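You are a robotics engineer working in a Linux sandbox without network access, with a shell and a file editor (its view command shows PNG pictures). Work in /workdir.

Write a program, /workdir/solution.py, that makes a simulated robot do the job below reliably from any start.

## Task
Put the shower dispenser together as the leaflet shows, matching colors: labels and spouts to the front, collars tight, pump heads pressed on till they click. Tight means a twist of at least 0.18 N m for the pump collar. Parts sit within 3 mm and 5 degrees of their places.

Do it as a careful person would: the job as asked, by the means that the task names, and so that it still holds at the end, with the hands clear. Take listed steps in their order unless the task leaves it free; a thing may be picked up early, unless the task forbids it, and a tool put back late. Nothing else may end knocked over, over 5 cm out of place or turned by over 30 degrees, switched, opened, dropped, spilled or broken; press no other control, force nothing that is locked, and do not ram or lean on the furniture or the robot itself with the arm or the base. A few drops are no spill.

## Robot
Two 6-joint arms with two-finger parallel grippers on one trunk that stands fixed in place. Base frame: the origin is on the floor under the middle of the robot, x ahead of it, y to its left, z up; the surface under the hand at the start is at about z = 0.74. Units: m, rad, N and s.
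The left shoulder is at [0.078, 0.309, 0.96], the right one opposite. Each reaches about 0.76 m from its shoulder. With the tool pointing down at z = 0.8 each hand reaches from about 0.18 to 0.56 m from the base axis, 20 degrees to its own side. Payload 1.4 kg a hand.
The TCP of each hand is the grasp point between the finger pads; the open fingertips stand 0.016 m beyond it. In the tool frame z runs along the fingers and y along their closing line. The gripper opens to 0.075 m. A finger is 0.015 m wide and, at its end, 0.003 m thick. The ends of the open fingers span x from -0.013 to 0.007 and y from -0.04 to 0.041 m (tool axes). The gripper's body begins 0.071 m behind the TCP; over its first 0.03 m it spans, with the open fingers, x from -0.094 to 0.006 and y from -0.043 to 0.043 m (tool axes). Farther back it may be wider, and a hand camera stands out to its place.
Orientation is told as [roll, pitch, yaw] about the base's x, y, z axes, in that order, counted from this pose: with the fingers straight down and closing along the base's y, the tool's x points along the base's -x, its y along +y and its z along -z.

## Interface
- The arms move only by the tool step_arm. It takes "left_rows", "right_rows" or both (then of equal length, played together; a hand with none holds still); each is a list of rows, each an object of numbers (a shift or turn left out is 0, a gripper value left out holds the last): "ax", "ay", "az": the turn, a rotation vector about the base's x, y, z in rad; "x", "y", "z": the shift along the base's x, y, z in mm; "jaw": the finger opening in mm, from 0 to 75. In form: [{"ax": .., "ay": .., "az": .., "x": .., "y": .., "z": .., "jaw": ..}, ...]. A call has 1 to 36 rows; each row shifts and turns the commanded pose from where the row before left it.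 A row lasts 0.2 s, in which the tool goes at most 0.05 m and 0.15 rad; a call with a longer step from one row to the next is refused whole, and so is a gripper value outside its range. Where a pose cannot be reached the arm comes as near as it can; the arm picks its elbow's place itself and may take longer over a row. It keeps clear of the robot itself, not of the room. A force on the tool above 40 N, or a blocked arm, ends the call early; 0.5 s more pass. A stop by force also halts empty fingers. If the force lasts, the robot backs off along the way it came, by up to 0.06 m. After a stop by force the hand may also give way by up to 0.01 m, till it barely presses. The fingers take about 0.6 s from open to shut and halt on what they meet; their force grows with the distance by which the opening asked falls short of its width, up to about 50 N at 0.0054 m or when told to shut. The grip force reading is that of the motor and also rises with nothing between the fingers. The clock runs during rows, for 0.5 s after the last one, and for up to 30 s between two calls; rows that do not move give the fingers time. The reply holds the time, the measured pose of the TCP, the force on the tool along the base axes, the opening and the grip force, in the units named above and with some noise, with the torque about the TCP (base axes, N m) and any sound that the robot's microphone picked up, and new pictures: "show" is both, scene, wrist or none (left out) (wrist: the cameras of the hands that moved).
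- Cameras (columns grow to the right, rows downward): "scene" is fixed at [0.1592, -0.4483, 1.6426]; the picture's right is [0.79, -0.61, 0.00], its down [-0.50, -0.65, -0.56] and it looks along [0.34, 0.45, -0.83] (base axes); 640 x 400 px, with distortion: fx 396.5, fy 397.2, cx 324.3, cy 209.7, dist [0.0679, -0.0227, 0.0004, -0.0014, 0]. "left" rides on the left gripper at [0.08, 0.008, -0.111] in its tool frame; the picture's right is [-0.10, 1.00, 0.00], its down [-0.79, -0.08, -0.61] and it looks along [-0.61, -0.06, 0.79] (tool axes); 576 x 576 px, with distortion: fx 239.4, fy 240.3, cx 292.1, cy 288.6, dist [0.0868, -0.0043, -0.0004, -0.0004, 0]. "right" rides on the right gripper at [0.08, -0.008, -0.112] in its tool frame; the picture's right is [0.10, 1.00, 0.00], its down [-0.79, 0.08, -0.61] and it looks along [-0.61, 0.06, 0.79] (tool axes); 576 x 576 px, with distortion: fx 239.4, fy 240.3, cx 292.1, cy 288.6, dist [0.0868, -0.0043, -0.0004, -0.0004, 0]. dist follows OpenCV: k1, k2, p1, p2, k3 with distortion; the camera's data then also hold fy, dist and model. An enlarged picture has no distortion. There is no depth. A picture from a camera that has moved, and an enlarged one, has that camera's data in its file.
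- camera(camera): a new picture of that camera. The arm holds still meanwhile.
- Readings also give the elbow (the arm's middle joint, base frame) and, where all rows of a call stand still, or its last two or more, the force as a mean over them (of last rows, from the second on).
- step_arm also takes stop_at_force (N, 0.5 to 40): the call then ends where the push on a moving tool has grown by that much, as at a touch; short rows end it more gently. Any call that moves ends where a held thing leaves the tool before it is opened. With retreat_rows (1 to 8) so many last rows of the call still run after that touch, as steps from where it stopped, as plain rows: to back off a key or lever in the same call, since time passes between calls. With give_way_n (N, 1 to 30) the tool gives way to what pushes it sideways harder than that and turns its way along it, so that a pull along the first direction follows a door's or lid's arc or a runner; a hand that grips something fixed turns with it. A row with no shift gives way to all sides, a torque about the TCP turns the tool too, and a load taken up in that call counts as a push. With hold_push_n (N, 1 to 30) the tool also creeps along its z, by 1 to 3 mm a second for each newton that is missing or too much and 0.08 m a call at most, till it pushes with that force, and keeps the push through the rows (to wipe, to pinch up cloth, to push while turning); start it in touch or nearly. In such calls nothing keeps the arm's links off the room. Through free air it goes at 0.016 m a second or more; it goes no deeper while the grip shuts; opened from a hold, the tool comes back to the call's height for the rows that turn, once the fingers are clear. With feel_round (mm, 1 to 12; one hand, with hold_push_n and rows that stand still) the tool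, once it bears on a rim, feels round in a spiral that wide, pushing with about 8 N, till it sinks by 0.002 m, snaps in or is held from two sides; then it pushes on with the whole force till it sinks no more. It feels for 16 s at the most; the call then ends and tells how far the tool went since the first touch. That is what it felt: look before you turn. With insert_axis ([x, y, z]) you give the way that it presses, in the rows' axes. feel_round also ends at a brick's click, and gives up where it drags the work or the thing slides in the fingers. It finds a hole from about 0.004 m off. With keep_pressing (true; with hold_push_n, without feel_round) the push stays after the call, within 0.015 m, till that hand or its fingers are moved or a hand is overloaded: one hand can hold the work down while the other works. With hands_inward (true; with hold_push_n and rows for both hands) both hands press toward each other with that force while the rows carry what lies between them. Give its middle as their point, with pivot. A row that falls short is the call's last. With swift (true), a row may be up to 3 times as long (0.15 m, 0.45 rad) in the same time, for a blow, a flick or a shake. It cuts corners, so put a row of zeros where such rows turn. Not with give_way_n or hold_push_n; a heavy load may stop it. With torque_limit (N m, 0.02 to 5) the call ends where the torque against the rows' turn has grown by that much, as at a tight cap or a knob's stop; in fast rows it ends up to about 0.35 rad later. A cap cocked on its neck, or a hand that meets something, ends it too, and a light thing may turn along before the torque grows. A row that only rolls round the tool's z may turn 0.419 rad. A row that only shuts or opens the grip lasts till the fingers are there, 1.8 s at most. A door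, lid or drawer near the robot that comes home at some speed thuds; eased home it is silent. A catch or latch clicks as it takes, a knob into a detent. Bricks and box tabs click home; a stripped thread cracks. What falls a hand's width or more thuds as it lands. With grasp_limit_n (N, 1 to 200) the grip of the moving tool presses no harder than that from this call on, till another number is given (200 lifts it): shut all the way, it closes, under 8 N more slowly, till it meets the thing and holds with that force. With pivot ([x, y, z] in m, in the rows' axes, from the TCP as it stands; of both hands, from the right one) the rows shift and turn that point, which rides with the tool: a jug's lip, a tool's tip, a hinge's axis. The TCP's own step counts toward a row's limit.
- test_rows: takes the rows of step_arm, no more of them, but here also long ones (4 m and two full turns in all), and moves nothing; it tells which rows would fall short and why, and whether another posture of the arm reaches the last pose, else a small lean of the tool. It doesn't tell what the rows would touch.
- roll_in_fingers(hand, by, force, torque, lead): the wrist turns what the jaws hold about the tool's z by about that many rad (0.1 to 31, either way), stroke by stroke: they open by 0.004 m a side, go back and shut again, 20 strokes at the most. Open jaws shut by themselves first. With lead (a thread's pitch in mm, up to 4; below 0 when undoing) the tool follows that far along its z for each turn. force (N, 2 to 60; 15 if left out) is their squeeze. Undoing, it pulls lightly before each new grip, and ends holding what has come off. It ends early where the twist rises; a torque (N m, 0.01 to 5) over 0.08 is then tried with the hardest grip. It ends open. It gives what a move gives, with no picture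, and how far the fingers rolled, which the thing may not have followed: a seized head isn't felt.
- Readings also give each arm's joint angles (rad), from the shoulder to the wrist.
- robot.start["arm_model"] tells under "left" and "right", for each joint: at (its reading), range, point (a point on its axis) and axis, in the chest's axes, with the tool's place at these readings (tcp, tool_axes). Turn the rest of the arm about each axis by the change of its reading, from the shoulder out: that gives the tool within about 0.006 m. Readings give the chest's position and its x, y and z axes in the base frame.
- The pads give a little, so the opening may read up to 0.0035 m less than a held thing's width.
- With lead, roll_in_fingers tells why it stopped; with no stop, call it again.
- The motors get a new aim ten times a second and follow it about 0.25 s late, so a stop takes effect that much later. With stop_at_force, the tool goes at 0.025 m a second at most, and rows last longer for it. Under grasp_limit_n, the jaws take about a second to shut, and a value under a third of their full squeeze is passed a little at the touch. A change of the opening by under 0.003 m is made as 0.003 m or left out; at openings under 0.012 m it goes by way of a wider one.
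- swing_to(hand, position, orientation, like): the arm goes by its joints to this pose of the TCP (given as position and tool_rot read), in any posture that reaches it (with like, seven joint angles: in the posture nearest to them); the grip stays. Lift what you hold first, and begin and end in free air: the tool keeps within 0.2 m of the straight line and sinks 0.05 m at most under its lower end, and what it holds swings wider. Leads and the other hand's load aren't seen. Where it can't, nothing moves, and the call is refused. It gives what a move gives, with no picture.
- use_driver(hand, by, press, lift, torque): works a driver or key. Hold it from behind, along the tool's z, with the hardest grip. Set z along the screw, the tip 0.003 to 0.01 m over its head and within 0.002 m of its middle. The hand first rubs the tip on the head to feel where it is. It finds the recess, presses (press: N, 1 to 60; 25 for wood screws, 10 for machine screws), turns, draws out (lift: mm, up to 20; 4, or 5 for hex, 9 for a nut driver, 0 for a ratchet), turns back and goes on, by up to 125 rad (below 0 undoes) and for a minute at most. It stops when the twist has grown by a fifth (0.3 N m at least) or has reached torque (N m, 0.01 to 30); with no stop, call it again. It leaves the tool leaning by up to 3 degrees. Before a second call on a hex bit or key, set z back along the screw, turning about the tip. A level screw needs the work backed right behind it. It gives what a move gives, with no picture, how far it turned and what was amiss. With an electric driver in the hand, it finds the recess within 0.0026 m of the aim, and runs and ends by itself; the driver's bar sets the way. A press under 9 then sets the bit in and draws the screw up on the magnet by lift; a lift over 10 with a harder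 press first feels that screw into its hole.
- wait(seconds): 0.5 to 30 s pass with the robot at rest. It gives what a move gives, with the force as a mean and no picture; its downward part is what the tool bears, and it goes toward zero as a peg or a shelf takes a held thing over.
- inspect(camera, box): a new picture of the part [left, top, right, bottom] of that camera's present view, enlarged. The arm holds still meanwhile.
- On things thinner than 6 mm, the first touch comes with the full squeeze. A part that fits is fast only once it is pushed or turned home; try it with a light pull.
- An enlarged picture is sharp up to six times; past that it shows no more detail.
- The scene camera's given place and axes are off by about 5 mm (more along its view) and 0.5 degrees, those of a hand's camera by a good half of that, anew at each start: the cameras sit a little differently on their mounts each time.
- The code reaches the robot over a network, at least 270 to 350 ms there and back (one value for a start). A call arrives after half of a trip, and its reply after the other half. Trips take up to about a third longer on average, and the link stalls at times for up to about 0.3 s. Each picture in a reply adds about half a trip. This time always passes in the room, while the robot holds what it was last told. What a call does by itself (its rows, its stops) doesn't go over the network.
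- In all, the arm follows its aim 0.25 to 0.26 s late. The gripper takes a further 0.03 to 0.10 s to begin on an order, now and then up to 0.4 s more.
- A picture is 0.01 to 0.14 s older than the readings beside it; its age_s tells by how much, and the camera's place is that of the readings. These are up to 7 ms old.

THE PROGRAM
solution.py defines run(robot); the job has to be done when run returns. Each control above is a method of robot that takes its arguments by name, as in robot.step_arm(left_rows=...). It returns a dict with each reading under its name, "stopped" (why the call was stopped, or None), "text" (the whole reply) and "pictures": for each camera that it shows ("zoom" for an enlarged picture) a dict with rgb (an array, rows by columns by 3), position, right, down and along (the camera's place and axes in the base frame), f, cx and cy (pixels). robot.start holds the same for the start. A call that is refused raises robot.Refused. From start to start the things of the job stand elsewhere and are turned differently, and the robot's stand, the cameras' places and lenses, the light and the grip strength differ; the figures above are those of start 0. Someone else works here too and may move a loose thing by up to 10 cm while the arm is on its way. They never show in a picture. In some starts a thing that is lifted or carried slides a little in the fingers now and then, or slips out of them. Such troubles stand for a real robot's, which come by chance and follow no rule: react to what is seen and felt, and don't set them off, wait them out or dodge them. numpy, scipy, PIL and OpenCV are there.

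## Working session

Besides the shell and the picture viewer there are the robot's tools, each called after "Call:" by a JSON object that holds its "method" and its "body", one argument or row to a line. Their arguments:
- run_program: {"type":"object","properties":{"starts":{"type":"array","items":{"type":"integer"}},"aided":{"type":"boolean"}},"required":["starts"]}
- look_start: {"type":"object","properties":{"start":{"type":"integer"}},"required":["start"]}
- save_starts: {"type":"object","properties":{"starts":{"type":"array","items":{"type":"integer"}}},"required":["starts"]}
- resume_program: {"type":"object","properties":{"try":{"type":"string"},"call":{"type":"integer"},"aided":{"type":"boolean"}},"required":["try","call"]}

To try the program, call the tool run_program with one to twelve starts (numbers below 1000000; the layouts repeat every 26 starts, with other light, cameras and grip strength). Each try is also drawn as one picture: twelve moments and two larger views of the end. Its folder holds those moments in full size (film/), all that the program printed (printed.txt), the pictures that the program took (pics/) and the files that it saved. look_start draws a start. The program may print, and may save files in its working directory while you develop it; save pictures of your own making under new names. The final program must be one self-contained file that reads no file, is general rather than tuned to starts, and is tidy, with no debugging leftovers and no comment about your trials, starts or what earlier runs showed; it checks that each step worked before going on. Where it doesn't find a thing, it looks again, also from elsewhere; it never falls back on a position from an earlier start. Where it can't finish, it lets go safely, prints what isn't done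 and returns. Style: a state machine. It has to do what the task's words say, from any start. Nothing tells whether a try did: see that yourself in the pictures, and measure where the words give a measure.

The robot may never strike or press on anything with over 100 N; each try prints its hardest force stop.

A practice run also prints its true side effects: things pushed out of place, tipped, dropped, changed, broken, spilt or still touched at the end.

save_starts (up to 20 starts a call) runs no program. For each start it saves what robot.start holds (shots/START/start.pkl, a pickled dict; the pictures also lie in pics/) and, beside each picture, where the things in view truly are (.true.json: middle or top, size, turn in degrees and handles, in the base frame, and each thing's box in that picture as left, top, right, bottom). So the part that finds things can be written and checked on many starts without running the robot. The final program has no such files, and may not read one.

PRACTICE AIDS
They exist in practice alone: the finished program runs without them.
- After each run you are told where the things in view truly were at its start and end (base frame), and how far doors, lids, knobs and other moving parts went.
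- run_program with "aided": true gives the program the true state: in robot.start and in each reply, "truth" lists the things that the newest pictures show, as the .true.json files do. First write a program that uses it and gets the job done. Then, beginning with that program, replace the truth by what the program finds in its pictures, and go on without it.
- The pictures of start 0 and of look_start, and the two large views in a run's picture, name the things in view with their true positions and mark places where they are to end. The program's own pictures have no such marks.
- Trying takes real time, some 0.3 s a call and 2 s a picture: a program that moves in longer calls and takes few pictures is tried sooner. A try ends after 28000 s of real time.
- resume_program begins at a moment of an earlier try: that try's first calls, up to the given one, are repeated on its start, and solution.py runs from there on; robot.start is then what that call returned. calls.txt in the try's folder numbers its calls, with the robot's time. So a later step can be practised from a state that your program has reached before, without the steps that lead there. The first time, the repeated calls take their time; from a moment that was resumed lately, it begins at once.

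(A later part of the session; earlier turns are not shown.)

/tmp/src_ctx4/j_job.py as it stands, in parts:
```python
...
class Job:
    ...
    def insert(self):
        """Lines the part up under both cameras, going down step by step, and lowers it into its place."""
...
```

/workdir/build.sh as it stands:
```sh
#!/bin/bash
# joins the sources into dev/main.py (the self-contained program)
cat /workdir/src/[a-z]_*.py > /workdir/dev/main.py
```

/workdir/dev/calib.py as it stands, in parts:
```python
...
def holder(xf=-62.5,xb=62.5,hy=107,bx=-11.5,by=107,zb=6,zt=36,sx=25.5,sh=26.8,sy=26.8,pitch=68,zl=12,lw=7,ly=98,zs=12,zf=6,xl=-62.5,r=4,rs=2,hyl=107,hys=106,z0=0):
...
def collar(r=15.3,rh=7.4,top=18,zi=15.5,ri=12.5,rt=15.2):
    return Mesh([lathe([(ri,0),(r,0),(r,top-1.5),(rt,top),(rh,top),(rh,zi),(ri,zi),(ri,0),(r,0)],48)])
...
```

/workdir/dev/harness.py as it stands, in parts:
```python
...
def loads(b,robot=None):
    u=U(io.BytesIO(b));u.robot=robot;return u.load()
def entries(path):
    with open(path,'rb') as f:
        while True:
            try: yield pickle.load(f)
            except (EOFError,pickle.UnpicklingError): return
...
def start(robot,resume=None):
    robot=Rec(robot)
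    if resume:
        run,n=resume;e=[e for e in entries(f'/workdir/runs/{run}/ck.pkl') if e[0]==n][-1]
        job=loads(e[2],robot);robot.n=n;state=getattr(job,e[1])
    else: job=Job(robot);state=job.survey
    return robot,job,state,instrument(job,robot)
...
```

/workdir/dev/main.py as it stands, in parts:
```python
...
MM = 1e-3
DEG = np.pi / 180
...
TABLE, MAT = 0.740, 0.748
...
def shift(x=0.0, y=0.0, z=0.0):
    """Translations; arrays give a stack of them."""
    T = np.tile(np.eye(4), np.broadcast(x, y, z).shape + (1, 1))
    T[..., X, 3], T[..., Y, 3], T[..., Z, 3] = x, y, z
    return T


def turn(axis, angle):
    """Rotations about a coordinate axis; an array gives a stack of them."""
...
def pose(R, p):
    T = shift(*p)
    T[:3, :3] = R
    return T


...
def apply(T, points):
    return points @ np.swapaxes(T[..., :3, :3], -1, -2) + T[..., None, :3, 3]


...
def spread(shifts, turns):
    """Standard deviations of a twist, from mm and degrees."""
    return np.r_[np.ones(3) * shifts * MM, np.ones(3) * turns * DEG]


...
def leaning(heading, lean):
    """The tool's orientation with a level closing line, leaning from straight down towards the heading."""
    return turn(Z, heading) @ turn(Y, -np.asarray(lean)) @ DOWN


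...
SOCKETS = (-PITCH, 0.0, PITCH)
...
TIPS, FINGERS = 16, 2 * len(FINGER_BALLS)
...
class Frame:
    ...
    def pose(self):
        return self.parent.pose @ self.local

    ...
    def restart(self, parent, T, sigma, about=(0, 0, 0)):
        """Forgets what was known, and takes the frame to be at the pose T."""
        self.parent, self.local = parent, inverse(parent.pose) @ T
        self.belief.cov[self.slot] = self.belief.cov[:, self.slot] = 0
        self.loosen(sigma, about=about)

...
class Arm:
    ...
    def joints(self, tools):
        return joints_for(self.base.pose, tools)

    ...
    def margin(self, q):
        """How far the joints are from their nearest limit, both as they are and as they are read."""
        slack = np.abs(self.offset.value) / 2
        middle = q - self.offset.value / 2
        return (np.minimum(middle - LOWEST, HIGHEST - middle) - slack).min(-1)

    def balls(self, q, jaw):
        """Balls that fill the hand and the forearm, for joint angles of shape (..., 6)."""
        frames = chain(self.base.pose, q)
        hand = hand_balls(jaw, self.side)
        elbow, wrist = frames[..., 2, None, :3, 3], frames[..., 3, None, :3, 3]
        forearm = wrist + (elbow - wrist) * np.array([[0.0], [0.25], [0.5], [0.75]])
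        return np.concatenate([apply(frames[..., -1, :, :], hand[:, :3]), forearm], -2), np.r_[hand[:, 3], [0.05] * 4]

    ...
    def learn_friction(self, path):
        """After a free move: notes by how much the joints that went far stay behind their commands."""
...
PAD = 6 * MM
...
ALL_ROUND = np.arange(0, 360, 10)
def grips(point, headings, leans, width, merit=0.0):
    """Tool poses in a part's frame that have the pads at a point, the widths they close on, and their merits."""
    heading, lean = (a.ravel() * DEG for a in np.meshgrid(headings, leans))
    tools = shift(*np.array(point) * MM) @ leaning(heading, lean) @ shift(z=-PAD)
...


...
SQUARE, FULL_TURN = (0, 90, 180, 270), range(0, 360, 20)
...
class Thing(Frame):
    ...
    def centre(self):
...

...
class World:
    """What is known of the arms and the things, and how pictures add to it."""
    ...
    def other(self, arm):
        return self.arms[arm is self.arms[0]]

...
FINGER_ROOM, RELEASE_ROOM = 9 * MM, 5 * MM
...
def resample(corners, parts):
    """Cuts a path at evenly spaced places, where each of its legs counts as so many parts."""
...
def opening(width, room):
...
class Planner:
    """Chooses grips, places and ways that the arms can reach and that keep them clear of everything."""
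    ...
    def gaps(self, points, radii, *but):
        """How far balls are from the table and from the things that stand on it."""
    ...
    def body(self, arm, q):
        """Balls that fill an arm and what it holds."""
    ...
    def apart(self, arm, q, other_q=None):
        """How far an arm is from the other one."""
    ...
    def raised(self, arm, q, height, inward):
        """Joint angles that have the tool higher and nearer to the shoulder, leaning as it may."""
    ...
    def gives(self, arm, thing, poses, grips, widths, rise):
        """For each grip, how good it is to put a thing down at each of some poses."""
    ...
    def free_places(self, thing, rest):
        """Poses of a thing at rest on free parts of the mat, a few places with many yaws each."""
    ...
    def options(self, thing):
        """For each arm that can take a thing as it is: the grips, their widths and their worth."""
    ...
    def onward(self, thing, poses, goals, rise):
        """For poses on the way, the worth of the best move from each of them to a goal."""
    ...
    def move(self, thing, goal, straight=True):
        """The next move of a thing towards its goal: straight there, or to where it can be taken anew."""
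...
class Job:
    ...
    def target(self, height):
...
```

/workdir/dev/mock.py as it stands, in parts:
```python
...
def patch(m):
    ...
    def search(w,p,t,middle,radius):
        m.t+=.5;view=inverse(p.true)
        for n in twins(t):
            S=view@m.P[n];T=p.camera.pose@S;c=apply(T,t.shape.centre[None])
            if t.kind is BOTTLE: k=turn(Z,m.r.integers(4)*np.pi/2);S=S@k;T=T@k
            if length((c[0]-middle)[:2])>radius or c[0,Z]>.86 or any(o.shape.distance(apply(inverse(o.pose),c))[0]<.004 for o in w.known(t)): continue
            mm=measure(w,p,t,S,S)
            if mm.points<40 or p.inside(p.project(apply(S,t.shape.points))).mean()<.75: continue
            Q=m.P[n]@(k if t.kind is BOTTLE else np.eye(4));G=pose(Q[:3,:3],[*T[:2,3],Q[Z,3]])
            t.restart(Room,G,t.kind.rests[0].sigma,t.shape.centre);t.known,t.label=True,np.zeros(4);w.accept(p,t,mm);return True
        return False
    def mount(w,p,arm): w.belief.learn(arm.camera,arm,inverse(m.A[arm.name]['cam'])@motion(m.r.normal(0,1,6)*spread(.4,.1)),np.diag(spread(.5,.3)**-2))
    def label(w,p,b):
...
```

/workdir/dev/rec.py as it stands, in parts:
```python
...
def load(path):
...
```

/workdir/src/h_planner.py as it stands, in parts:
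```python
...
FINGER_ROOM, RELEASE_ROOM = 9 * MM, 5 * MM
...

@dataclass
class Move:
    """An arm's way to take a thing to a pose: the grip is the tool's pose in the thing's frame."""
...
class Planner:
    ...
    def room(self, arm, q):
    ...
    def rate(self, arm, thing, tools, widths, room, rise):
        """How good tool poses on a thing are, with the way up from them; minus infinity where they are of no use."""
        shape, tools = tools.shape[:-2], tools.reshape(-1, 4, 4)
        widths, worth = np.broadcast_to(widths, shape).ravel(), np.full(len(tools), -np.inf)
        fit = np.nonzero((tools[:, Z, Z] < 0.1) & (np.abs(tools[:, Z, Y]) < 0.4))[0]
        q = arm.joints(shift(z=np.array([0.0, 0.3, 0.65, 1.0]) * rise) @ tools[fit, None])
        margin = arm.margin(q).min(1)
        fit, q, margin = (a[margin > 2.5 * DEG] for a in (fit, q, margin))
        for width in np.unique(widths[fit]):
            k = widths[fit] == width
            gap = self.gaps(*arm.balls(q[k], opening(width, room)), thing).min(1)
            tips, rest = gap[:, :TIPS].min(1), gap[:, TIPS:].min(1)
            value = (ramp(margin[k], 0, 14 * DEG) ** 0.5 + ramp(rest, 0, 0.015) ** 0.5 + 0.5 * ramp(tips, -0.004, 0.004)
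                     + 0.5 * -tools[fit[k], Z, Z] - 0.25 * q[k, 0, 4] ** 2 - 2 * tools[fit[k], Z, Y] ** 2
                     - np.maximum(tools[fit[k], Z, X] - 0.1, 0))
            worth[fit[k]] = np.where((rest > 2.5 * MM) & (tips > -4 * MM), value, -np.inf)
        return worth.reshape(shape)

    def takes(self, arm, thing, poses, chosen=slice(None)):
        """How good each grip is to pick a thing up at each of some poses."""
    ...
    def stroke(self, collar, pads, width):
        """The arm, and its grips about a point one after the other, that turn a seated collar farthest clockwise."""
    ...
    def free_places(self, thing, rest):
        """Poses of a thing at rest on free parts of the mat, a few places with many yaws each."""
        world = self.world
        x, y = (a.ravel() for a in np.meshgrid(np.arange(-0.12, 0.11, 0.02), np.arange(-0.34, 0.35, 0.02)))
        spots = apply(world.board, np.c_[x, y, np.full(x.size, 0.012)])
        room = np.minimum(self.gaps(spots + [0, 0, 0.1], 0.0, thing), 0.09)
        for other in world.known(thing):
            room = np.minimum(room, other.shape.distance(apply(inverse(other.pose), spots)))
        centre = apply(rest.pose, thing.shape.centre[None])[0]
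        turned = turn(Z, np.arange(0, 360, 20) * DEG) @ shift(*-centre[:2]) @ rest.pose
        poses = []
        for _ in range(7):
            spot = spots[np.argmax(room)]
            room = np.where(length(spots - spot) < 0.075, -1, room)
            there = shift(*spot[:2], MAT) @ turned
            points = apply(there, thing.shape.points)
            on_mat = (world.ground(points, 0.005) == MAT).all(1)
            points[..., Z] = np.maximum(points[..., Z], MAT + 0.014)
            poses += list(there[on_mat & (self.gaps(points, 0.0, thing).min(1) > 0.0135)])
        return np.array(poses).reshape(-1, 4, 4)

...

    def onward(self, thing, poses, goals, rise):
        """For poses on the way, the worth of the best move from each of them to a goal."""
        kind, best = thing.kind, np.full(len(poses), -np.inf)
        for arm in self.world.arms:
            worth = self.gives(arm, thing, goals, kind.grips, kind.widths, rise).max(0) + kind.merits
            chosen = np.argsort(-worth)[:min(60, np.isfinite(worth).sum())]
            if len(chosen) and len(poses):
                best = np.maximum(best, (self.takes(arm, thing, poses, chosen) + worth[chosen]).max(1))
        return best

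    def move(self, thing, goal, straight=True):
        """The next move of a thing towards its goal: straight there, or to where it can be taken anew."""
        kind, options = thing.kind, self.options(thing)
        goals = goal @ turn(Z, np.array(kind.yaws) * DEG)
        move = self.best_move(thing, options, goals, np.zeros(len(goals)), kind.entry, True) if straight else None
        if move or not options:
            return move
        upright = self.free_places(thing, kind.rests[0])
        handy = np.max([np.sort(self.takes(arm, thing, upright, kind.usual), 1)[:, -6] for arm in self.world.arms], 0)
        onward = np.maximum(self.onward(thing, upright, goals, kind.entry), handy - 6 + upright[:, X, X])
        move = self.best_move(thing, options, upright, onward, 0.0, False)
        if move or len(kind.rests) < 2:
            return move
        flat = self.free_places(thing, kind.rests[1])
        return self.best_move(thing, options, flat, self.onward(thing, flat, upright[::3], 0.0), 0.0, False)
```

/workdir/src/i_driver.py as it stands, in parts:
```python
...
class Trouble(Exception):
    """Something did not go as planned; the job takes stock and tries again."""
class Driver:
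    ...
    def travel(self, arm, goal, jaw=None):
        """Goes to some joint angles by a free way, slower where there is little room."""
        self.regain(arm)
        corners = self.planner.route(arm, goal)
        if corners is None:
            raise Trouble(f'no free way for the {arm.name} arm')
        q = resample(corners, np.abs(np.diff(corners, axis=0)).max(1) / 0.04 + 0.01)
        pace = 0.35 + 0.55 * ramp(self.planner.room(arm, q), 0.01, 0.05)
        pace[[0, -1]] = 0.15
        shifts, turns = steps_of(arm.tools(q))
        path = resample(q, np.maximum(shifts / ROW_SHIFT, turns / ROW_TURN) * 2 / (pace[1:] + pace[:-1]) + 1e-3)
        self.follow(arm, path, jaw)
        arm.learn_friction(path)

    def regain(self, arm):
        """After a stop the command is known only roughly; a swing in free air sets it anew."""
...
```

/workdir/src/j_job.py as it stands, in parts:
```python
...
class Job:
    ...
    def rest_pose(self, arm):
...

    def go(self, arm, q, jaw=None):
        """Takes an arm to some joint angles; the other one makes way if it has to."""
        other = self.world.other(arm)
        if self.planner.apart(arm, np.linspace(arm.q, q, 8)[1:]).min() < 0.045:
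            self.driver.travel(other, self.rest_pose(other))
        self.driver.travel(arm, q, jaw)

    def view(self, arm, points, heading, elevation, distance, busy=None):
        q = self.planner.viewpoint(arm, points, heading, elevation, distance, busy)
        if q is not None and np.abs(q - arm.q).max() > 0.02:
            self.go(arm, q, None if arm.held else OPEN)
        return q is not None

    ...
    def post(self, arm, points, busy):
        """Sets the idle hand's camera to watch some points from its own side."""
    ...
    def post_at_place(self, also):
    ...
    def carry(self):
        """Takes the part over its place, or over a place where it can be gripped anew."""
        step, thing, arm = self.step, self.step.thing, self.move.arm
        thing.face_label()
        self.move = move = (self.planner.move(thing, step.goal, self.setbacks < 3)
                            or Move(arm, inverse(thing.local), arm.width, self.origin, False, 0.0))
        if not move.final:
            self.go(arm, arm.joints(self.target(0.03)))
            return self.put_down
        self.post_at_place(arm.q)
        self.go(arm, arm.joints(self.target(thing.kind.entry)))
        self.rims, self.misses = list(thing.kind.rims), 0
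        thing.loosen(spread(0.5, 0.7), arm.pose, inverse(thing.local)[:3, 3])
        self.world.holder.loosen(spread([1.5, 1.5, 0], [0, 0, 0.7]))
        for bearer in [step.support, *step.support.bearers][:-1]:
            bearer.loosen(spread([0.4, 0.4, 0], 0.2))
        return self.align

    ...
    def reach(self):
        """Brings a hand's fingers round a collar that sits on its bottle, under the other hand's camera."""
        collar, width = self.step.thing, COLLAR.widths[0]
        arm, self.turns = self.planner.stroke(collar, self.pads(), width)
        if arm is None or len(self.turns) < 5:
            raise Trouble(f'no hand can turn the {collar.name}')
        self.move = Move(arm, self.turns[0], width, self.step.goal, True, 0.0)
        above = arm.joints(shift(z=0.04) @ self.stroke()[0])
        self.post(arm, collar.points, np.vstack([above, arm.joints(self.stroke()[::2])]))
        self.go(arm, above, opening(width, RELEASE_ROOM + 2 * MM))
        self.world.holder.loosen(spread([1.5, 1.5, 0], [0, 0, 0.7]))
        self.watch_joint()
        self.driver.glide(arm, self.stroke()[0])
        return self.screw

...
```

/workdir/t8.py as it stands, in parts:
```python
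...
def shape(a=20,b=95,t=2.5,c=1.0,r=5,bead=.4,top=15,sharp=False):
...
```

```bash
cd /workdir && ls runs/011_start27 && cat runs/011_start27/printed.txt | cut -c1-300 | head; cat > /tmp/d2.py <<'E'
import sys;sys.path.insert(0,'/workdir/dev')
from harness import *
job=loads(pickle.load(open(f'/tmp/job{sys.argv[1]}.pkl','rb')));pl=job.planner;t=job.step.thing;a=job.world.arms[0];k=t.kind
tools=t.pose@k.grips
for i,T in enumerate(tools):
    if T[2,2]<.1 and abs(T[2,1])<.1 and k.widths[i]>.03:
        q=a.joints(shift(z=np.array([0,.05]))@T);m=a.margin(q).min()
        if m>-.1:
            g=pl.gaps(*a.balls(q,opening(k.widths[i],FINGER_ROOM)),t).min(0)
            print(i,'z %.0f lean %.0f'%((k.grips[i]@[0,0,PAD,1])[2]*1e3,np.degrees(np.arccos(-T[2,2]))),np.degrees(q[0]).round(0),'m %.0f'%np.degrees(m),'gap %.0f %.0f ball %d'%(g[:TIPS].min()*1e3,g[TIPS:].min()*1e3,TIPS+np.argmin(g[TIPS:])))
E
python3 /tmp/d2.py 1; python3 /tmp/d2.py 0
```

```text
calls.txt
film
film.png
pics
printed.txt
rec.pkl
solution.py
True True None [[-0.48, -0.83, -0.75, -0.64, -0.63, -0.57], [0.44, 0.73, 0.42, 0.82, 0.75, 0.67]]
1659 z 30 lean 45 [-2. 75. 42. 18. -4. -4.] m 13 gap 15 -3 ball 35
1663 z 30 lean 52 [-2. 69. 60. -1. -4. -4.] m 34 gap 15 8 ball 27
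1667 z 30 lean 60 [ -2.  67.  71. -17.  -5.  -3.] m 46 gap 16 -11 ball 50
1671 z 30 lean 67 [ -1.  67.  78. -32.  -6.  -3.] m 51 gap 17 -32 ball 50
1675 z 30 lean 75 [ -1.  69.  82. -46.  -6.  -2.] m 42 gap 17 -51 ball 50
1679 z 30 lean 82 [ -1.  73.  84. -59.  -6.  -1.] m 29 gap 18 -70 ball 50
1831 z 55 lean 52 [-2. 77. 43.  8. -4. -4.] m 16 gap -4 -11 ball 35
1835 z 55 lean 60 [ -2.  73.  58. -10.  -5.  -3.] m 33 gap -4 -12 ball 50
1839 z 55 lean 67 [ -2.  72.  67. -26.  -5.  -3.] m 42 gap -3 -32 ball 50
1843 z 55 lean 75 [ -1.  73.  72. -40.  -6.  -2.] m 45 gap -3 -51 ball 50
1847 z 55 lean 82 [ -1.  76.  74. -53.  -6.  -1.] m 35 gap -2 -70 ball 50
2003 z 85 lean 60 [-2. 84. 34.  2. -5. -3.] m 9 gap -4 -13 ball 35
2007 z 85 lean 67 [ -2.  80.  49. -16.  -5.  -2.] m 24 gap -4 -32 ball 50
2011 z 85 lean 75 [ -2.  80.  57. -31.  -6.  -2.] m 32 gap -3 -51 ball 50
2015 z 85 lean 82 [ -2.  82.  60. -44.  -6.  -1.] m 34 gap -2 -70 ball 50
1661 z 30 lean 53 [-2. 75. 47.  6.  5.  4.] m 20 gap 16 9 ball 50
1665 z 30 lean 60 [ -2.  71.  61. -12.   6.   3.] m 35 gap 17 -11 ball 50
1669 z 30 lean 68 [ -2.  70.  69. -27.   6.   3.] m 44 gap 17 -31 ball 50
1673 z 30 lean 75 [ -2.  72.  74. -41.   7.   2.] m 46 gap 18 -51 ball 50
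1677 z 30 lean 83 [ -2.  75.  76. -54.   7.   1.] m 34 gap 19 -70 ball 50
1833 z 55 lean 60 [-1. 79. 44. -3.  5.  3.] m 18 gap 17 -11 ball 50
1837 z 55 lean 68 [ -2.  76.  56. -20.   6.   3.] m 30 gap 17 -31 ball 50
1841 z 55 lean 75 [ -2.  77.  62. -34.   6.   2.] m 37 gap 17 -51 ball 50
1845 z 55 lean 83 [ -2.  79.  65. -47.   7.   1.] m 39 gap 17 -70 ball 50
2005 z 85 lean 68 [-1. 89. 30. -6.  6.  2.] m 4 gap -3 -31 ball 50
2009 z 85 lean 75 [ -1.  86.  43. -24.   6.   2.] m 17 gap -2 -51 ball 50
2013 z 85 lean 83 [ -2.  87.  47. -37.   6.   1.] m 21 gap -1 -70 ball 50
```

```bash
cd /workdir && cat > /tmp/d3.py <<'E'
import sys;sys.path.insert(0,'/workdir/dev')
from harness import *
job=loads(pickle.load(open(f'/tmp/job{sys.argv[1]}.pkl','rb')));pl=job.planner;t=job.step.thing;arm=job.move.arm
goal=arm.joints(job.target(t.kind.entry));print(job.world.other(arm).pose[:3,3],arm.pose[:3,3],arm.tools(goal)[:3,3])
for inward,height in [(0,0),(0,.08),(0,.13),(0,.19),(0,.26),(.07,.19),(.15,.26)]:
    top = min(arm.pose[Z, 3], arm.tools(goal)[Z, 3]) + height
    corners = np.array([arm.q] + [pl.raised(arm, q, max(top - arm.tools(q)[Z, 3], 0.3 * height), inward) for q in (arm.q, goal) if height] + [goal])
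    q = resample(corners, np.abs(np.diff(corners, axis=0)) @ [35, 35, 30, 15, 12, 7] + 0.01)
    print(inward,height,'gap',(pl.gaps(*pl.body(arm,q)).min(-1)*1e3).round()[::4],'apart',(pl.apart(arm,q)*1e3).round()[::4])
E
python3 /tmp/d3.py 2
```

```text
[ 0.41 -0.07  1.14] [ 0.43 -0.07  0.82] [0.51 0.2  0.96]
0 0 gap [ 43.  40.  28.   9. -10.  -8. -10.  -3.  -3.  -3.   3.] apart [ 43.  45.  48.  59.  75.  95. 117. 140. 155. 171. 188.]
0 0.08 gap [43. 69. 80. 67. 40. 31. 11. -1. 10. 15. 24. 31. 20.] apart [ 43.  14. -15.   4.  30.  57.  81. 102. 124. 146. 167. 188. 200.]
0 0.13 gap [ 43.  68.  77.  92. 178.  72.  44.  28.  31.  35.  39.  44.  49.  29.] apart [ 43.  14. -14. -20.  -5.  20.  43.  68.  93. 119. 144. 168. 190. 199.]
0 0.19 gap [ 43.  67.  74.  88. 188. 199. 204. 209. 118. 117. 117. 117. 118. 119. 105.  20.] apart [ 43.  15. -14. -20. -24. -25.   1.  27.  55.  81. 108. 135. 161. 185. 198. 200.]
0 0.26 gap [ 43.  66.  71.  84. 186. 197. 208. 217. 221. 225. 228. 228. 219. 212. 208. 206. 190. 122.  37.] apart [ 43.  15. -13. -20. -23. -27. -20. -20.   6.  22.  56.  87. 120. 149. 176. 203. 201. 198. 198.]
0.07 0.19 gap [ 43.  72.  93. 156. 189. 205. 212. 215. 217. 126. 123. 122. 122. 122. 127. 105.  38.  21.] apart [ 43.  14. -15. -18. -18. -14.   6.  28.  51.  76. 100. 125. 149. 174. 197. 199. 199. 199.]
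0.15 0.26 gap [ 43.  70.  93. 143. 172. 199. 201. 191. 183. 178. 189. 199. 207. 215. 221. 227. 231. 305. 293. 278. 246. 123. 102.  29.] apart [ 43.  17.  -9. -19. -15. -17.  -4.  10.  13.  32.  40.  54.  77. 101. 128. 156. 181. 203. 204. 203. 201. 199. 199. 199.]
```

```bash
cd /workdir && cat > dev/ed.py <<'E'
def sub(path,old,new,count=1):
    path=path if path.startswith('/') else '/workdir/'+path
    s=open(path).read();assert s.count(old)>=1,(path,old);open(path,'w').write(s.replace(old,new,count))
def between(path,a,b,new):
    path=path if path.startswith('/') else '/workdir/'+path
    s=open(path).read();i=s.index(a);j=s.index(b,i+1) if b else len(s);open(path,'w').write(s[:i]+new+s[j:])
E
python3 - <<'E'
import sys;sys.path.insert(0,'/workdir/dev');from ed import *
d='src/i_driver.py';j='src/j_job.py';h='src/h_planner.py'
sub(d,'''"""Goes to some joint angles by a free way, slower where there is little room."""''','''"""Goes to some joint angles, slower where there is little room. Tells whether there was a free way."""''')
sub(d,'''            raise Trouble(f'no free way for the {arm.name} arm')
''','''            return False
''')
sub(d,'''        arm.learn_friction(path)
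''','''        arm.learn_friction(path)
        return True
''')
between(j,'    def go(self','    def view(','''    def go(self, arm, q, jaw=None):
        """Takes an arm to some joint angles; the other one makes way if it has to."""
        other, travel = self.world.other(arm), self.driver.travel
        if self.planner.apart(arm, np.linspace(arm.q, q, 8)[1:]).min() < 0.045 or not travel(arm, q, jaw):
            travel(other, self.rest_pose(other))
            if not travel(arm, q, jaw):
                raise Trouble(f'there is no free way for the {arm.name} arm')

''')
sub(j,'''        self.post_at_place(arm.q)
        self.go(arm, arm.joints(self.target(thing.kind.entry)))
''','''        self.go(arm, arm.joints(self.target(thing.kind.entry)))
        self.post_at_place(arm.q)
''')
sub(j,'''        self.post(arm, collar.points, np.vstack([above, arm.joints(self.stroke()[::2])]))
        self.go(arm, above, opening(width, RELEASE_ROOM + 2 * MM))
''','''        busy = np.vstack([above, arm.joints(self.stroke()[::2])])
        self.post(arm, collar.points, busy)
        self.go(arm, above, opening(width, RELEASE_ROOM + 2 * MM))
        self.post(arm, collar.points, busy)
''')
sub(h,'''        centre = apply(rest.pose, thing.shape.centre[None])[0]
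        turned = turn(Z, np.arange(0, 360, 20) * DEG) @ shift(*-centre[:2]) @ rest.pose
''','''        rolls = rest.pose @ turn(Z, np.array(ALL_ROUND if thing.kind.round else SQUARE) * DEG)
        lie = rolls[np.argmax((rolls[:, Z, :3] @ thing.pose[Z, :3]).round(6))]
        turned = turn(Z, np.arange(0, 360, 20) * DEG) @ shift(*-apply(lie, thing.shape.centre[None])[0, :2]) @ lie
''')
E
./build.sh; (python3 dev/mock.py 0 3 > /tmp/m0.txt 2>&1 & python3 dev/mock.py 3 6 > /tmp/m1.txt 2>&1; wait); cat /tmp/m0.txt /tmp/m1.txt
```

```text
0 [ 0.55 -0.02] placed 3 LABEL t=254 cpu=51 pics=65 trR34 boL14* boR37 boL30* boL7* boR44  ['choose: no grip reaches the teal bottle', 'choose: no grip reaches the teal bottle', 'choose: no grip reaches the teal bottle', 'choose: no grip reaches the teal bottle', 'choose: no grip reaches the teal bottle', 'choose: no grip reaches the teal bottle'] []
1 [ 0.5  -0.02] placed 3 LABEL t=169 cpu=50 pics=48 trR12 boL60* boR30 boL45  ['choose: no grip reaches the purple bottle', 'choose: no grip reaches the purple bottle', 'choose: no grip reaches the purple bottle', 'choose: no grip reaches the purple bottle', 'choose: no grip reaches the purple bottle', 'choose: no grip reaches the purple bottle'] []
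The dispenser is together.
2 [0.45 0.13] placed 14  t=883 cpu=19 pics=191 trL2 boL22 boL14 boL15 yoL23 puL54 puR54 puR48 coL16 coL34 coL34 heL22 heL12 heL15 {('left', 'collar 1'): (-1, 302), ('left', 'collar 2'): (-1, 348), ('left', 'collar 3'): (-5, 430)}  [6, 6, 7]
The dispenser is together.
3 [0.5  0.03] placed 14  t=1020 cpu=34 pics=216 trL11 boL45 boL37 boL30* boL30 yoL53 puR60 puR54 puR48 coL42 coR40 coR35 heL0* heR34 heL34 heL0* heL28 {('left', 'collar 1'): (-4, 416), ('left', 'collar 2'): (-7, 435), ('left', 'pump 1'): (-9, 392), ('left', 'pump 2'): (-3, 435), ('left', 'purple bottle'): (-2, 435), ('right', 'collar 3'): (-3, 491), ('right', 'yoke'): (-1, 490)}  [8, 9, 8]
The dispenser is together.
4 [0.5  0.08] placed 14  t=914 cpu=26 pics=195 trL1 boL37 boL36 boL8* boL22 yoL48 puR65 puR60 puR48 coL35 coL47 coR42 heL40 heL33 heL28 {('left', 'collar 1'): (-3, 335), ('left', 'pump 1'): (-8, 362), ('left', 'collar 2'): (-4, 392), ('left', 'yoke'): (-2, 392), ('right', 'yoke'): (-4, 458), ('right', 'collar 3'): (-4, 406)}  [7, 8, 9]
The dispenser is together.
5 [ 0.45 -0.02] placed 14  t=906 cpu=27 pics=197 trR1 boL37 boL29 boL22 yoR35 puR47 puR35 puR29 coR35 coR30 coR22 heL0* heR22 heR28 heL28 {('left', 'collar 1'): (-4, 282), ('right', 'collar 3'): (-6, 385), ('right', 'pump 3'): (-6, 398), ('right', 'collar 2'): (-5, 448), ('right', 'pump 2'): (-3, 446)} ['screw: the fingers closed to 23 mm on the collar 2'] [7, 7, 8]
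```

```bash
cd /workdir && cat > /tmp/d4.py <<'E'
import sys;sys.path.insert(0,'/workdir/dev')
from harness import *
job=loads(pickle.load(open(f'/tmp/job{sys.argv[1]}.pkl','rb')));pl=job.planner;t=job.step.thing;a=job.world.arms[0];k=t.kind
opt=pl.options(t);print([(a.name,w,[(g@[0,0,PAD,1])[2] for g in G]) for a,G,_,w in opt])
flat=pl.free_places(t,k.rests[1]);up=pl.free_places(t,k.rests[0]);print(len(flat),len(up))
g=pl.gives(a,t,flat,opt[0][1],opt[0][2],0.).max(1);on=pl.onward(t,flat,up[::3],0.)
for T,x,y in zip(flat,g,on):
    if np.isfinite(x) or np.isfinite(y): print(apply(T,t.shape.centre[None])[0],'%.0f'%np.degrees(np.arctan2(T[1,2],T[0,2])),'%.1f %.1f'%(x,y))
print([(b.name,b.centre) for b in job.world.heads])
E
python3 /tmp/d4.py 1 | head -70
```

```text
[('left', array([1.84]), [np.float64(0.03)])]
85 124
[ 0.38 -0.08  0.77] -80 2.7 -inf
[ 0.38 -0.    0.77] -120 2.6 -inf
[ 0.38 -0.    0.77] -100 2.5 -inf
[ 0.38 -0.    0.77] -80 2.3 -inf
[0.5  0.18 0.77] 0 2.8 -inf
[0.5  0.18 0.77] 20 2.7 -inf
[0.5  0.18 0.77] 40 2.6 -inf
[0.5  0.18 0.77] 60 2.6 -inf
[0.5  0.18 0.77] -100 2.3 -inf
[0.5  0.18 0.77] -80 2.6 -inf
[0.5  0.18 0.77] -60 2.2 -inf
[0.5  0.18 0.77] -20 2.8 -inf
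[0.58 0.18 0.77] -80 2.6 -inf
[0.58 0.18 0.77] -60 2.7 -inf
[0.58 0.18 0.77] -40 2.7 -inf
[0.58 0.18 0.77] -20 2.8 -inf
[0.48 0.26 0.77] 0 2.8 -inf
[0.48 0.26 0.77] 20 2.7 -inf
[0.48 0.26 0.77] 40 2.7 -inf
[0.48 0.26 0.77] 60 2.6 -inf
[0.48 0.26 0.77] 80 2.2 -inf
[0.48 0.26 0.77] -80 2.6 -inf
[0.48 0.26 0.77] -60 2.6 -inf
[0.48 0.26 0.77] -40 2.7 -inf
[0.48 0.26 0.77] -20 2.8 -inf
[0.56 0.26 0.77] 0 2.4 -inf
[0.56 0.26 0.77] 60 2.6 -inf
[0.56 0.26 0.77] -80 2.6 -inf
[0.56 0.26 0.77] -60 2.6 -inf
[0.56 0.26 0.77] -40 2.7 -inf
[0.56 0.26 0.77] -20 2.3 -inf
[('teal head', array([0.39, 0.31, 0.76])), ('purple head', array([0.41, 0.14, 0.76])), ('orange head', array([0.38, 0.21, 0.76]))]
```

```bash
cd /workdir && python3 - <<'E'
import sys;sys.path.insert(0,'/workdir/dev');from ed import *
h='src/h_planner.py'
between(h,'    def onward(','    def move(','''    def onward(self, thing, poses, goals, rise):
        """For poses on the way that differ only in place and yaw, the worth of the best move from each to a goal."""
        kind, best = thing.kind, np.full(len(poses), -np.inf)
        if not (len(poses) and len(goals)):
            return best
        able = np.nonzero(from_above(poses[0] @ kind.grips))[0]
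        for arm in self.world.arms:
            worth = self.gives(arm, thing, goals, kind.grips[able], kind.widths[able], rise).max(0)
            chosen = np.argsort(-worth - kind.merits[able])[:min(60, np.isfinite(worth).sum())]
            if len(chosen):
                best = np.maximum(best, (self.takes(arm, thing, poses, able[chosen]) + worth[chosen]).max(1))
        return best

''')
sub(h,"fit = np.nonzero((tools[:, Z, Z] < 0.1) & (np.abs(tools[:, Z, Y]) < 0.4))[0]","fit = np.nonzero(from_above(tools))[0]")
sub(h,'''@dataclass
class Move''','''def from_above(tools):
    """Which tool poses don't point up and have a closing line that is about level."""
    return (tools[:, Z, Z] < 0.1) & (np.abs(tools[:, Z, Y]) < 0.4)


@dataclass
class Move''')
E
./build.sh; (python3 dev/mock.py 0 1 > /tmp/m0.txt 2>&1 & python3 dev/mock.py 1 2 > /tmp/m1.txt 2>&1; wait); cat /tmp/m0.txt /tmp/m1.txt
```

```text
0 [ 0.55 -0.02] placed 4  t=2502 cpu=59 pics=691 trR34 boL14* boR37 boL30* boL7* boR44 boL53* boR82* boL7* boL44 yoR1* yoR1* yoR1* yoR1* yoR1* yoR1* yoR0* yoR2* yoR1* yoR1* yoR1* yoR0* yoR2* yoR1* yoR0* yoR1* yoR1* yoR1* yoR1* yoR1* yoR0* yoR2* yoR1* yoR0* yoR1* yoR1* yoR1* yoR1* yoR1* yoR1* yoR1* yoR1* yoR1* yoR1* yoR2* yoR1* yoR0* yoR0* yoR1* yoR2* yoR1* yoR1* yoR1* yoR1* yoR1* yoR1* yoR1* yoR2* yoR1* yoR1* yoR1* yoR1* yoR2* yoR1* yoR1* yoR1* yoR1* yoR1* yoR1* yoR1* yoR1* yoR1* yoR0* yoR1* yoR1* yoR1* yoR0* yoR1* yoR1* yoR1* yoR2* yoR1* yoR1* yoR1* yoR1* yoR1* yoR1* yoR1* yoR2* yoR1* yoR1* yoR2* yoR1* yoR1* yoR1* yoR1* yoR1* yoR1* yoR1* yoR1* yoR2* yoR1* yoR1* yoR1* yoR0* yoR1* yoR0* yoR1* yoR1* yoR1* yoR1* yoR1* yoR1* yoR1* yoR1* yoR1* yoR1* yoR1* yoR0* yoR1* yoR1* yoR1* yoR1* yoR1* yoR1* yoR2* yoR1* yoR1* yoR1* yoR1*   []
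The dispenser is together.
1 [ 0.5  -0.02] placed 14  t=1023 cpu=42 pics=214 trR12 boL60* boR30 boL45 boL52* boR83* boR37 yoR54 puR54 puR47 puR41 coL47 coR34 coR29 heL51 heR46 heL0* heL34 {('left', 'yoke'): (-3, 376), ('left', 'collar 1'): (-3, 376), ('left', 'teal bottle'): (-4, 376), ('right', 'pump 3'): (-15, 448), ('right', 'collar 3'): (-14, 448), ('right', 'collar 2'): (-5, 445), ('right', 'yoke'): (-9, 448), ('right', 'orange bottle'): (-5, 448), ('right', 'purple bottle'): (-1, 446)}  [8, 10, 8]
```

```bash
cd /workdir && cat > /tmp/d5.py <<'E'
import sys;sys.path.insert(0,'/workdir/dev')
from harness import *
ST=pickle.load(open('/workdir/shots/0/start.pkl','rb'))
for bx,by in ((.548,-.02),(.548,.03),(.548,.13),(.498,.03)):
    w=World(ST);pl=Planner(w);H=shift(bx+.045,by,MAT);w.holder.restart(Room,H,spread(1,1));w.holder.known=True
    for b,y in zip(w.bottles,SOCKETS): b.restart(Room,H@shift(.0255,y*MM,.008),spread(1,1));b.known=True
    G=H@shift(.0255,0,.1143)
    print(bx,by)
    for a in (0,5,10,15,20,25):
        out=[]
        for arm in w.arms:
            best=[]
            for gy in (-85,-68,-34,0,34,68,85):
                for hd in (90,270):
                    for lean in range(-60,80,6):
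                        T=G@shift(0,gy*MM,.009)@turn(Y,-a*DEG)@leaning(hd*DEG,lean*DEG)@shift(z=-PAD)
                        q=arm.joints(shift(z=np.array([.010,.037]))@T);m=arm.margin(q).min()
                        if m>0:
                            g=pl.gaps(*arm.balls(q,.054)).min(0)
                            if g[TIPS:].min()>.002: best.append((round(np.degrees(m)),gy,hd,lean,round(g[:TIPS].min()*1e3),round(g[TIPS:].min()*1e3)))
            out.append(sorted(best)[::-1][:2])
        print(' ',a,out)
E
python3 /tmp/d5.py; cat runs/011_start*/printed.txt | grep -c . ; python3 - <<'E'
import sys;sys.path.insert(0,'/workdir/dev')
from harness import *
import glob
for d in sorted(glob.glob('/workdir/runs/011_start*')):
    B=None
    for n,name,kw,r,tag in entries(d+'/rec.pkl'):
        for t in r.get('truth',[]):
            if 'holder' in t['name']: B=t['centre']
        if B: break
    print(int(d.split('start')[1])%26,B and (round(B[0]-.045,3),B[1]),end='; ')
E
```

```text
0.548 -0.02
  0 [[(12, 34, 270, 78, 12, 16), (9, 68, 270, 78, 12, 20)], [(12, 0, 90, 78, 12, 7), (7, -34, 90, 78, 12, 16)]]
  5 [[(18, 0, 270, 78, 9, 7), (16, 34, 270, 78, 10, 16)], [(16, 0, 90, 78, 9, 7), (14, -34, 90, 78, 10, 16)]]
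  10 [[(20, 68, 270, 72, 6, 17), (20, 0, 270, 78, 7, 6)], [(20, 0, 90, 72, 6, 15), (19, -34, 90, 72, 7, 17)]]
  15 [[(25, 85, 270, 66, 3, 23), (25, 68, 270, 66, 3, 17)], [(25, 34, 90, 72, 5, 4), (25, -34, 90, 66, 4, 17)]]
  20 [[(32, 85, 270, 60, 1, 23), (31, 68, 270, 60, 1, 17)], [(32, -68, 90, 60, 1, 17), (31, -34, 90, 60, 2, 17)]]
  25 [[(39, 85, 270, 54, -2, 21), (38, 68, 270, 54, -2, 16)], [(40, -68, 90, 54, -2, 16), (40, -85, 90, 48, -2, 22)]]
0.548 0.03
  0 [[(11, 0, 270, 78, 12, 7), (4, 34, 270, 78, 12, 16)], [(12, -34, 90, 78, 12, 16), (10, -68, 90, 78, 12, 20)]]
  5 [[(15, 0, 270, 78, 9, 7), (13, 34, 270, 78, 10, 16)], [(17, 0, 90, 78, 9, 7), (17, -34, 90, 78, 10, 16)]]
  10 [[(20, 0, 270, 72, 6, 15), (18, 34, 270, 72, 7, 17)], [(21, 0, 90, 78, 7, 6), (20, -68, 90, 72, 6, 17)]]
  15 [[(25, 34, 270, 66, 4, 17), (25, -34, 270, 72, 5, 4)], [(25, -85, 90, 66, 3, 23), (24, -34, 90, 72, 5, 14)]]
  20 [[(32, 68, 270, 60, 1, 17), (32, 34, 270, 60, 2, 17)], [(31, -34, 90, 66, 2, 14), (31, -85, 90, 60, 1, 23)]]
  25 [[(40, 85, 270, 48, -2, 22), (39, 85, 270, 42, -3, 23)], [(38, -85, 90, 54, -2, 21), (37, -68, 90, 60, -1, 14)]]
0.548 0.13
  0 [[], [(4, -85, 90, 78, 12, 26)]]
  5 [[], [(14, -85, 90, 78, 9, 24), (9, -68, 90, 78, 9, 17)]]
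  10 [[(13, -34, 270, 72, 7, 4), (8, -34, 270, 66, 7, 8)], [(21, -85, 90, 78, 7, 22), (17, -68, 90, 78, 7, 15)]]
  15 [[(23, -34, 270, 66, 4, 8), (21, -34, 270, 60, 4, 12)], [(23, -68, 90, 78, 4, 12), (23, -85, 90, 78, 4, 20)]]
  20 [[(32, -34, 270, 60, 2, 12), (31, -34, 270, 54, 3, 19)], [(28, -85, 90, 72, 2, 20), (25, -68, 90, 78, 2, 9)]]
  25 [[(39, 0, 270, 42, -3, 21), (39, -34, 270, 54, 2, 16)], [(31, -68, 90, 72, 0, 9), (31, -85, 90, 66, -1, 19)]]
0.498 0.03
  0 [[(27, -34, 270, 66, 11, 8), (26, 0, 270, 66, 10, 23)], [(27, 34, 90, 72, 12, 3), (27, -34, 90, 66, 11, 17)]]
  5 [[(31, 34, 270, 60, 9, 19), (31, 0, 270, 60, 7, 25)], [(32, -85, 90, 60, 7, 29), (31, 0, 90, 66, 8, 22)]]
  10 [[(37, 68, 270, 54, 5, 25), (37, 34, 270, 54, 6, 20)], [(37, -85, 90, 54, 5, 28), (36, -34, 90, 60, 6, 19)]]
  15 [[(44, 68, 270, 48, 2, 24), (43, 85, 270, 42, 2, 29)], [(42, -85, 90, 48, 2, 27), (41, -34, 90, 54, 4, 20)]]
  20 [[(48, 34, 270, 48, 3, 21), (48, 34, 270, 42, 3, 23)], [(49, -68, 90, 48, 0, 21), (48, -85, 90, 48, 0, 25)]]
  25 [[(52, 0, 270, 48, -2, 19), (52, 0, 270, 42, -3, 21)], [(52, -34, 90, 48, 2, 19), (51, -68, 90, 48, -2, 19)]]
72
0 (0.548, -0.02); 1 (0.498, -0.02); 2 (0.447, 0.13); 3 (0.498, 0.03); 4 (0.498, 0.08); 5 (0.548, -0.02); 6 (0.497, 0.08); 8 (0.448, -0.02); 9 (0.397, 0.03); 10 (0.448, -0.02); 11 (0.398, 0.13); 12 (0.398, 0.13); 
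```

```bash
cd /workdir && sed -i 's/range(-60,80,6)/range(-60,55,6)/; s/for a in (0,5,10,15,20,25)/for a in (0,5,8,11,14,17,20)/; s/\[:2\])/[:3])/; s/(.548,.13),(.498,.03)/(.548,.08),(.498,.03),(.498,.13)/' /tmp/d5.py && python3 /tmp/d5.py
```

```text
0.548 -0.02
  0 [[], []]
  5 [[], []]
  8 [[], []]
  11 [[(8, 68, 90, -60, -1, 10), (7, 85, 90, -60, 2, 22), (5, 68, 90, -54, 1, 12)], [(3, -68, 270, -60, -1, 10), (2, -68, 270, -54, 1, 12), (0, -34, 270, -48, 3, 3)]]
  14 [[(14, 85, 90, -60, 0, 21), (13, 85, 270, 54, 3, 27), (13, 85, 90, -54, 1, 23)], [(15, -85, 90, 54, 3, 27), (14, -68, 90, 54, 3, 22), (12, -34, 90, 54, 5, 20)]]
  17 [[(22, 85, 270, 54, 1, 25), (21, 68, 270, 54, 1, 21), (18, 85, 270, 48, 1, 26)], [(24, -85, 90, 54, 1, 25), (23, -68, 90, 54, 1, 21), (21, -34, 90, 54, 4, 20)]]
  20 [[(29, 85, 270, 54, 0, 24), (28, 68, 270, 54, 0, 19), (26, 85, 270, 48, 0, 25)], [(31, -85, 90, 54, 0, 24), (30, -68, 90, 54, 0, 19), (29, -34, 90, 54, 3, 19)]]
0.548 0.03
  0 [[], []]
  5 [[], []]
  8 [[], []]
  11 [[(1, 34, 90, -48, 3, 3), (0, 68, 270, 54, 4, 24), (0, 68, 90, -54, 1, 12)], [(8, -68, 270, -60, -1, 10), (8, -85, 270, -60, 2, 22), (5, -85, 270, -54, 3, 24)]]
  14 [[(15, 68, 270, 54, 3, 22), (14, 85, 270, 54, 3, 27), (13, 34, 270, 54, 5, 20)], [(14, -85, 270, -60, 0, 21), (13, -85, 270, -54, 1, 23), (12, -68, 270, -54, -1, 11)]]
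  17 [[(24, 85, 270, 54, 1, 25), (24, 68, 270, 54, 1, 21), (22, 85, 270, 48, 1, 26)], [(21, -85, 90, 54, 1, 25), (20, -68, 90, 54, 1, 21), (17, -85, 90, 48, 1, 26)]]
  20 [[(31, 85, 270, 54, 0, 24), (31, 68, 270, 54, 0, 19), (29, 85, 270, 48, 0, 25)], [(29, -85, 90, 54, 0, 24), (27, -68, 90, 54, 0, 19), (25, -85, 90, 48, 0, 25)]]
0.548 0.08
  0 [[], []]
  5 [[], []]
  8 [[], []]
  11 [[], [(6, -85, 270, -60, 2, 22), (3, -68, 270, -60, -1, 10), (0, -85, 270, -54, 3, 24)]]
  14 [[(15, 34, 270, 54, 5, 20), (14, 0, 270, 54, 3, 22), (12, 68, 270, 54, 3, 22)], [(8, -85, 270, -54, 1, 23), (6, -68, 270, -54, -1, 11), (6, -85, 270, -48, 2, 24)]]
  17 [[(24, 34, 270, 54, 4, 20), (23, 0, 270, 54, 1, 21), (22, 68, 270, 54, 1, 21)], [(14, -85, 90, 54, 1, 25), (10, -85, 270, -42, 2, 25), (9, -68, 90, 54, 1, 21)]]
  20 [[(31, 34, 270, 54, 3, 19), (30, 68, 270, 54, 0, 19), (30, 68, 270, 48, 0, 21)], [(22, -85, 90, 54, 0, 24), (19, -68, 90, 54, 0, 19), (16, -85, 90, 48, 0, 25)]]
0.498 0.03
  0 [[(25, 85, 90, -60, 7, 26), (22, 85, 90, -54, 8, 28), (21, 68, 90, -48, 9, 18)], [(14, -85, 270, -42, 10, 32), (14, -85, 270, -48, 9, 30), (13, -85, 270, -54, 8, 28)]]
  5 [[(28, 68, 270, 54, 7, 25), (27, 85, 270, 54, 7, 31), (27, 34, 270, 54, 9, 20)], [(26, -85, 90, 54, 7, 31), (25, -68, 90, 54, 7, 25), (21, -34, 90, 54, 9, 20)]]
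  8 [[(34, 85, 270, 54, 5, 29), (34, 68, 270, 54, 5, 25), (33, 34, 270, 54, 7, 20)], [(33, -85, 90, 54, 5, 29), (32, -68, 90, 54, 5, 25), (28, -34, 90, 54, 7, 20)]]
  11 [[(39, 34, 270, 54, 6, 20), (37, 85, 270, 48, 4, 29), (37, 68, 270, 54, 4, 24)], [(39, -85, 90, 54, 4, 28), (37, -68, 90, 54, 4, 24), (34, -34, 90, 54, 6, 20)]]
  14 [[(43, 68, 270, 48, 2, 25), (42, 85, 270, 48, 2, 28), (42, 0, 270, 54, 3, 22)], [(41, -68, 90, 54, 3, 22), (40, -85, 90, 54, 3, 27), (40, -85, 90, 48, 2, 28)]]
  17 [[(46, 34, 270, 48, 4, 22), (45, 68, 270, 42, 1, 25), (44, 85, 270, 36, 1, 29)], [(45, -85, 90, 48, 1, 26), (44, -34, 90, 54, 4, 20), (44, -68, 90, 48, 1, 23)]]
  20 [[(48, 34, 270, 48, 3, 21), (48, 34, 270, 42, 3, 23), (48, 0, 270, 48, 0, 21)], [(49, -68, 90, 48, 0, 21), (48, -85, 90, 48, 0, 25), (47, -85, 90, 42, -1, 26)]]
0.498 0.13
  0 [[(19, 0, 90, -54, 7, 3), (17, 0, 90, -48, 9, 5), (14, 0, 90, -42, 10, 9)], []]
  5 [[(28, -34, 270, 54, 9, 20), (26, 0, 270, 54, 7, 25), (26, 0, 90, -48, 6, 3)], [(8, -85, 90, 54, 7, 31), (1, -85, 270, -36, 7, 31), (1, -85, 270, -42, 7, 30)]]
  8 [[(34, -34, 270, 54, 7, 20), (32, 0, 270, 54, 5, 25), (30, 0, 270, 48, 5, 25)], [(18, -85, 90, 54, 5, 29), (13, -68, 90, 54, 5, 25), (3, -85, 90, 48, 5, 31)]]
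  11 [[(37, -34, 270, 54, 6, 20), (37, -34, 270, 48, 6, 22), (36, 0, 270, 54, 4, 24)], [(25, -85, 90, 54, 4, 28), (21, -68, 90, 54, 4, 24), (15, -85, 90, 48, 4, 29)]]
  14 [[(43, -34, 270, 48, 5, 22), (41, -68, 270, 48, 2, 2), (40, 0, 270, 48, 2, 25)], [(31, -85, 90, 54, 3, 27), (27, -68, 90, 54, 3, 22), (24, -85, 90, 48, 2, 28)]]
  17 [[(46, -68, 270, 48, 1, 2), (45, -34, 270, 48, 4, 22), (45, -34, 270, 42, 4, 23)], [(36, -85, 90, 54, 1, 25), (33, -68, 90, 54, 1, 21), (30, -85, 90, 48, 1, 26)]]
  20 [[(48, -68, 270, 48, 0, 2), (48, -68, 270, 42, -1, 17), (46, -34, 270, 36, 3, 25)], [(41, -85, 90, 54, 0, 24), (38, -68, 90, 54, 0, 19), (36, -85, 90, 48, 0, 25)]]
```

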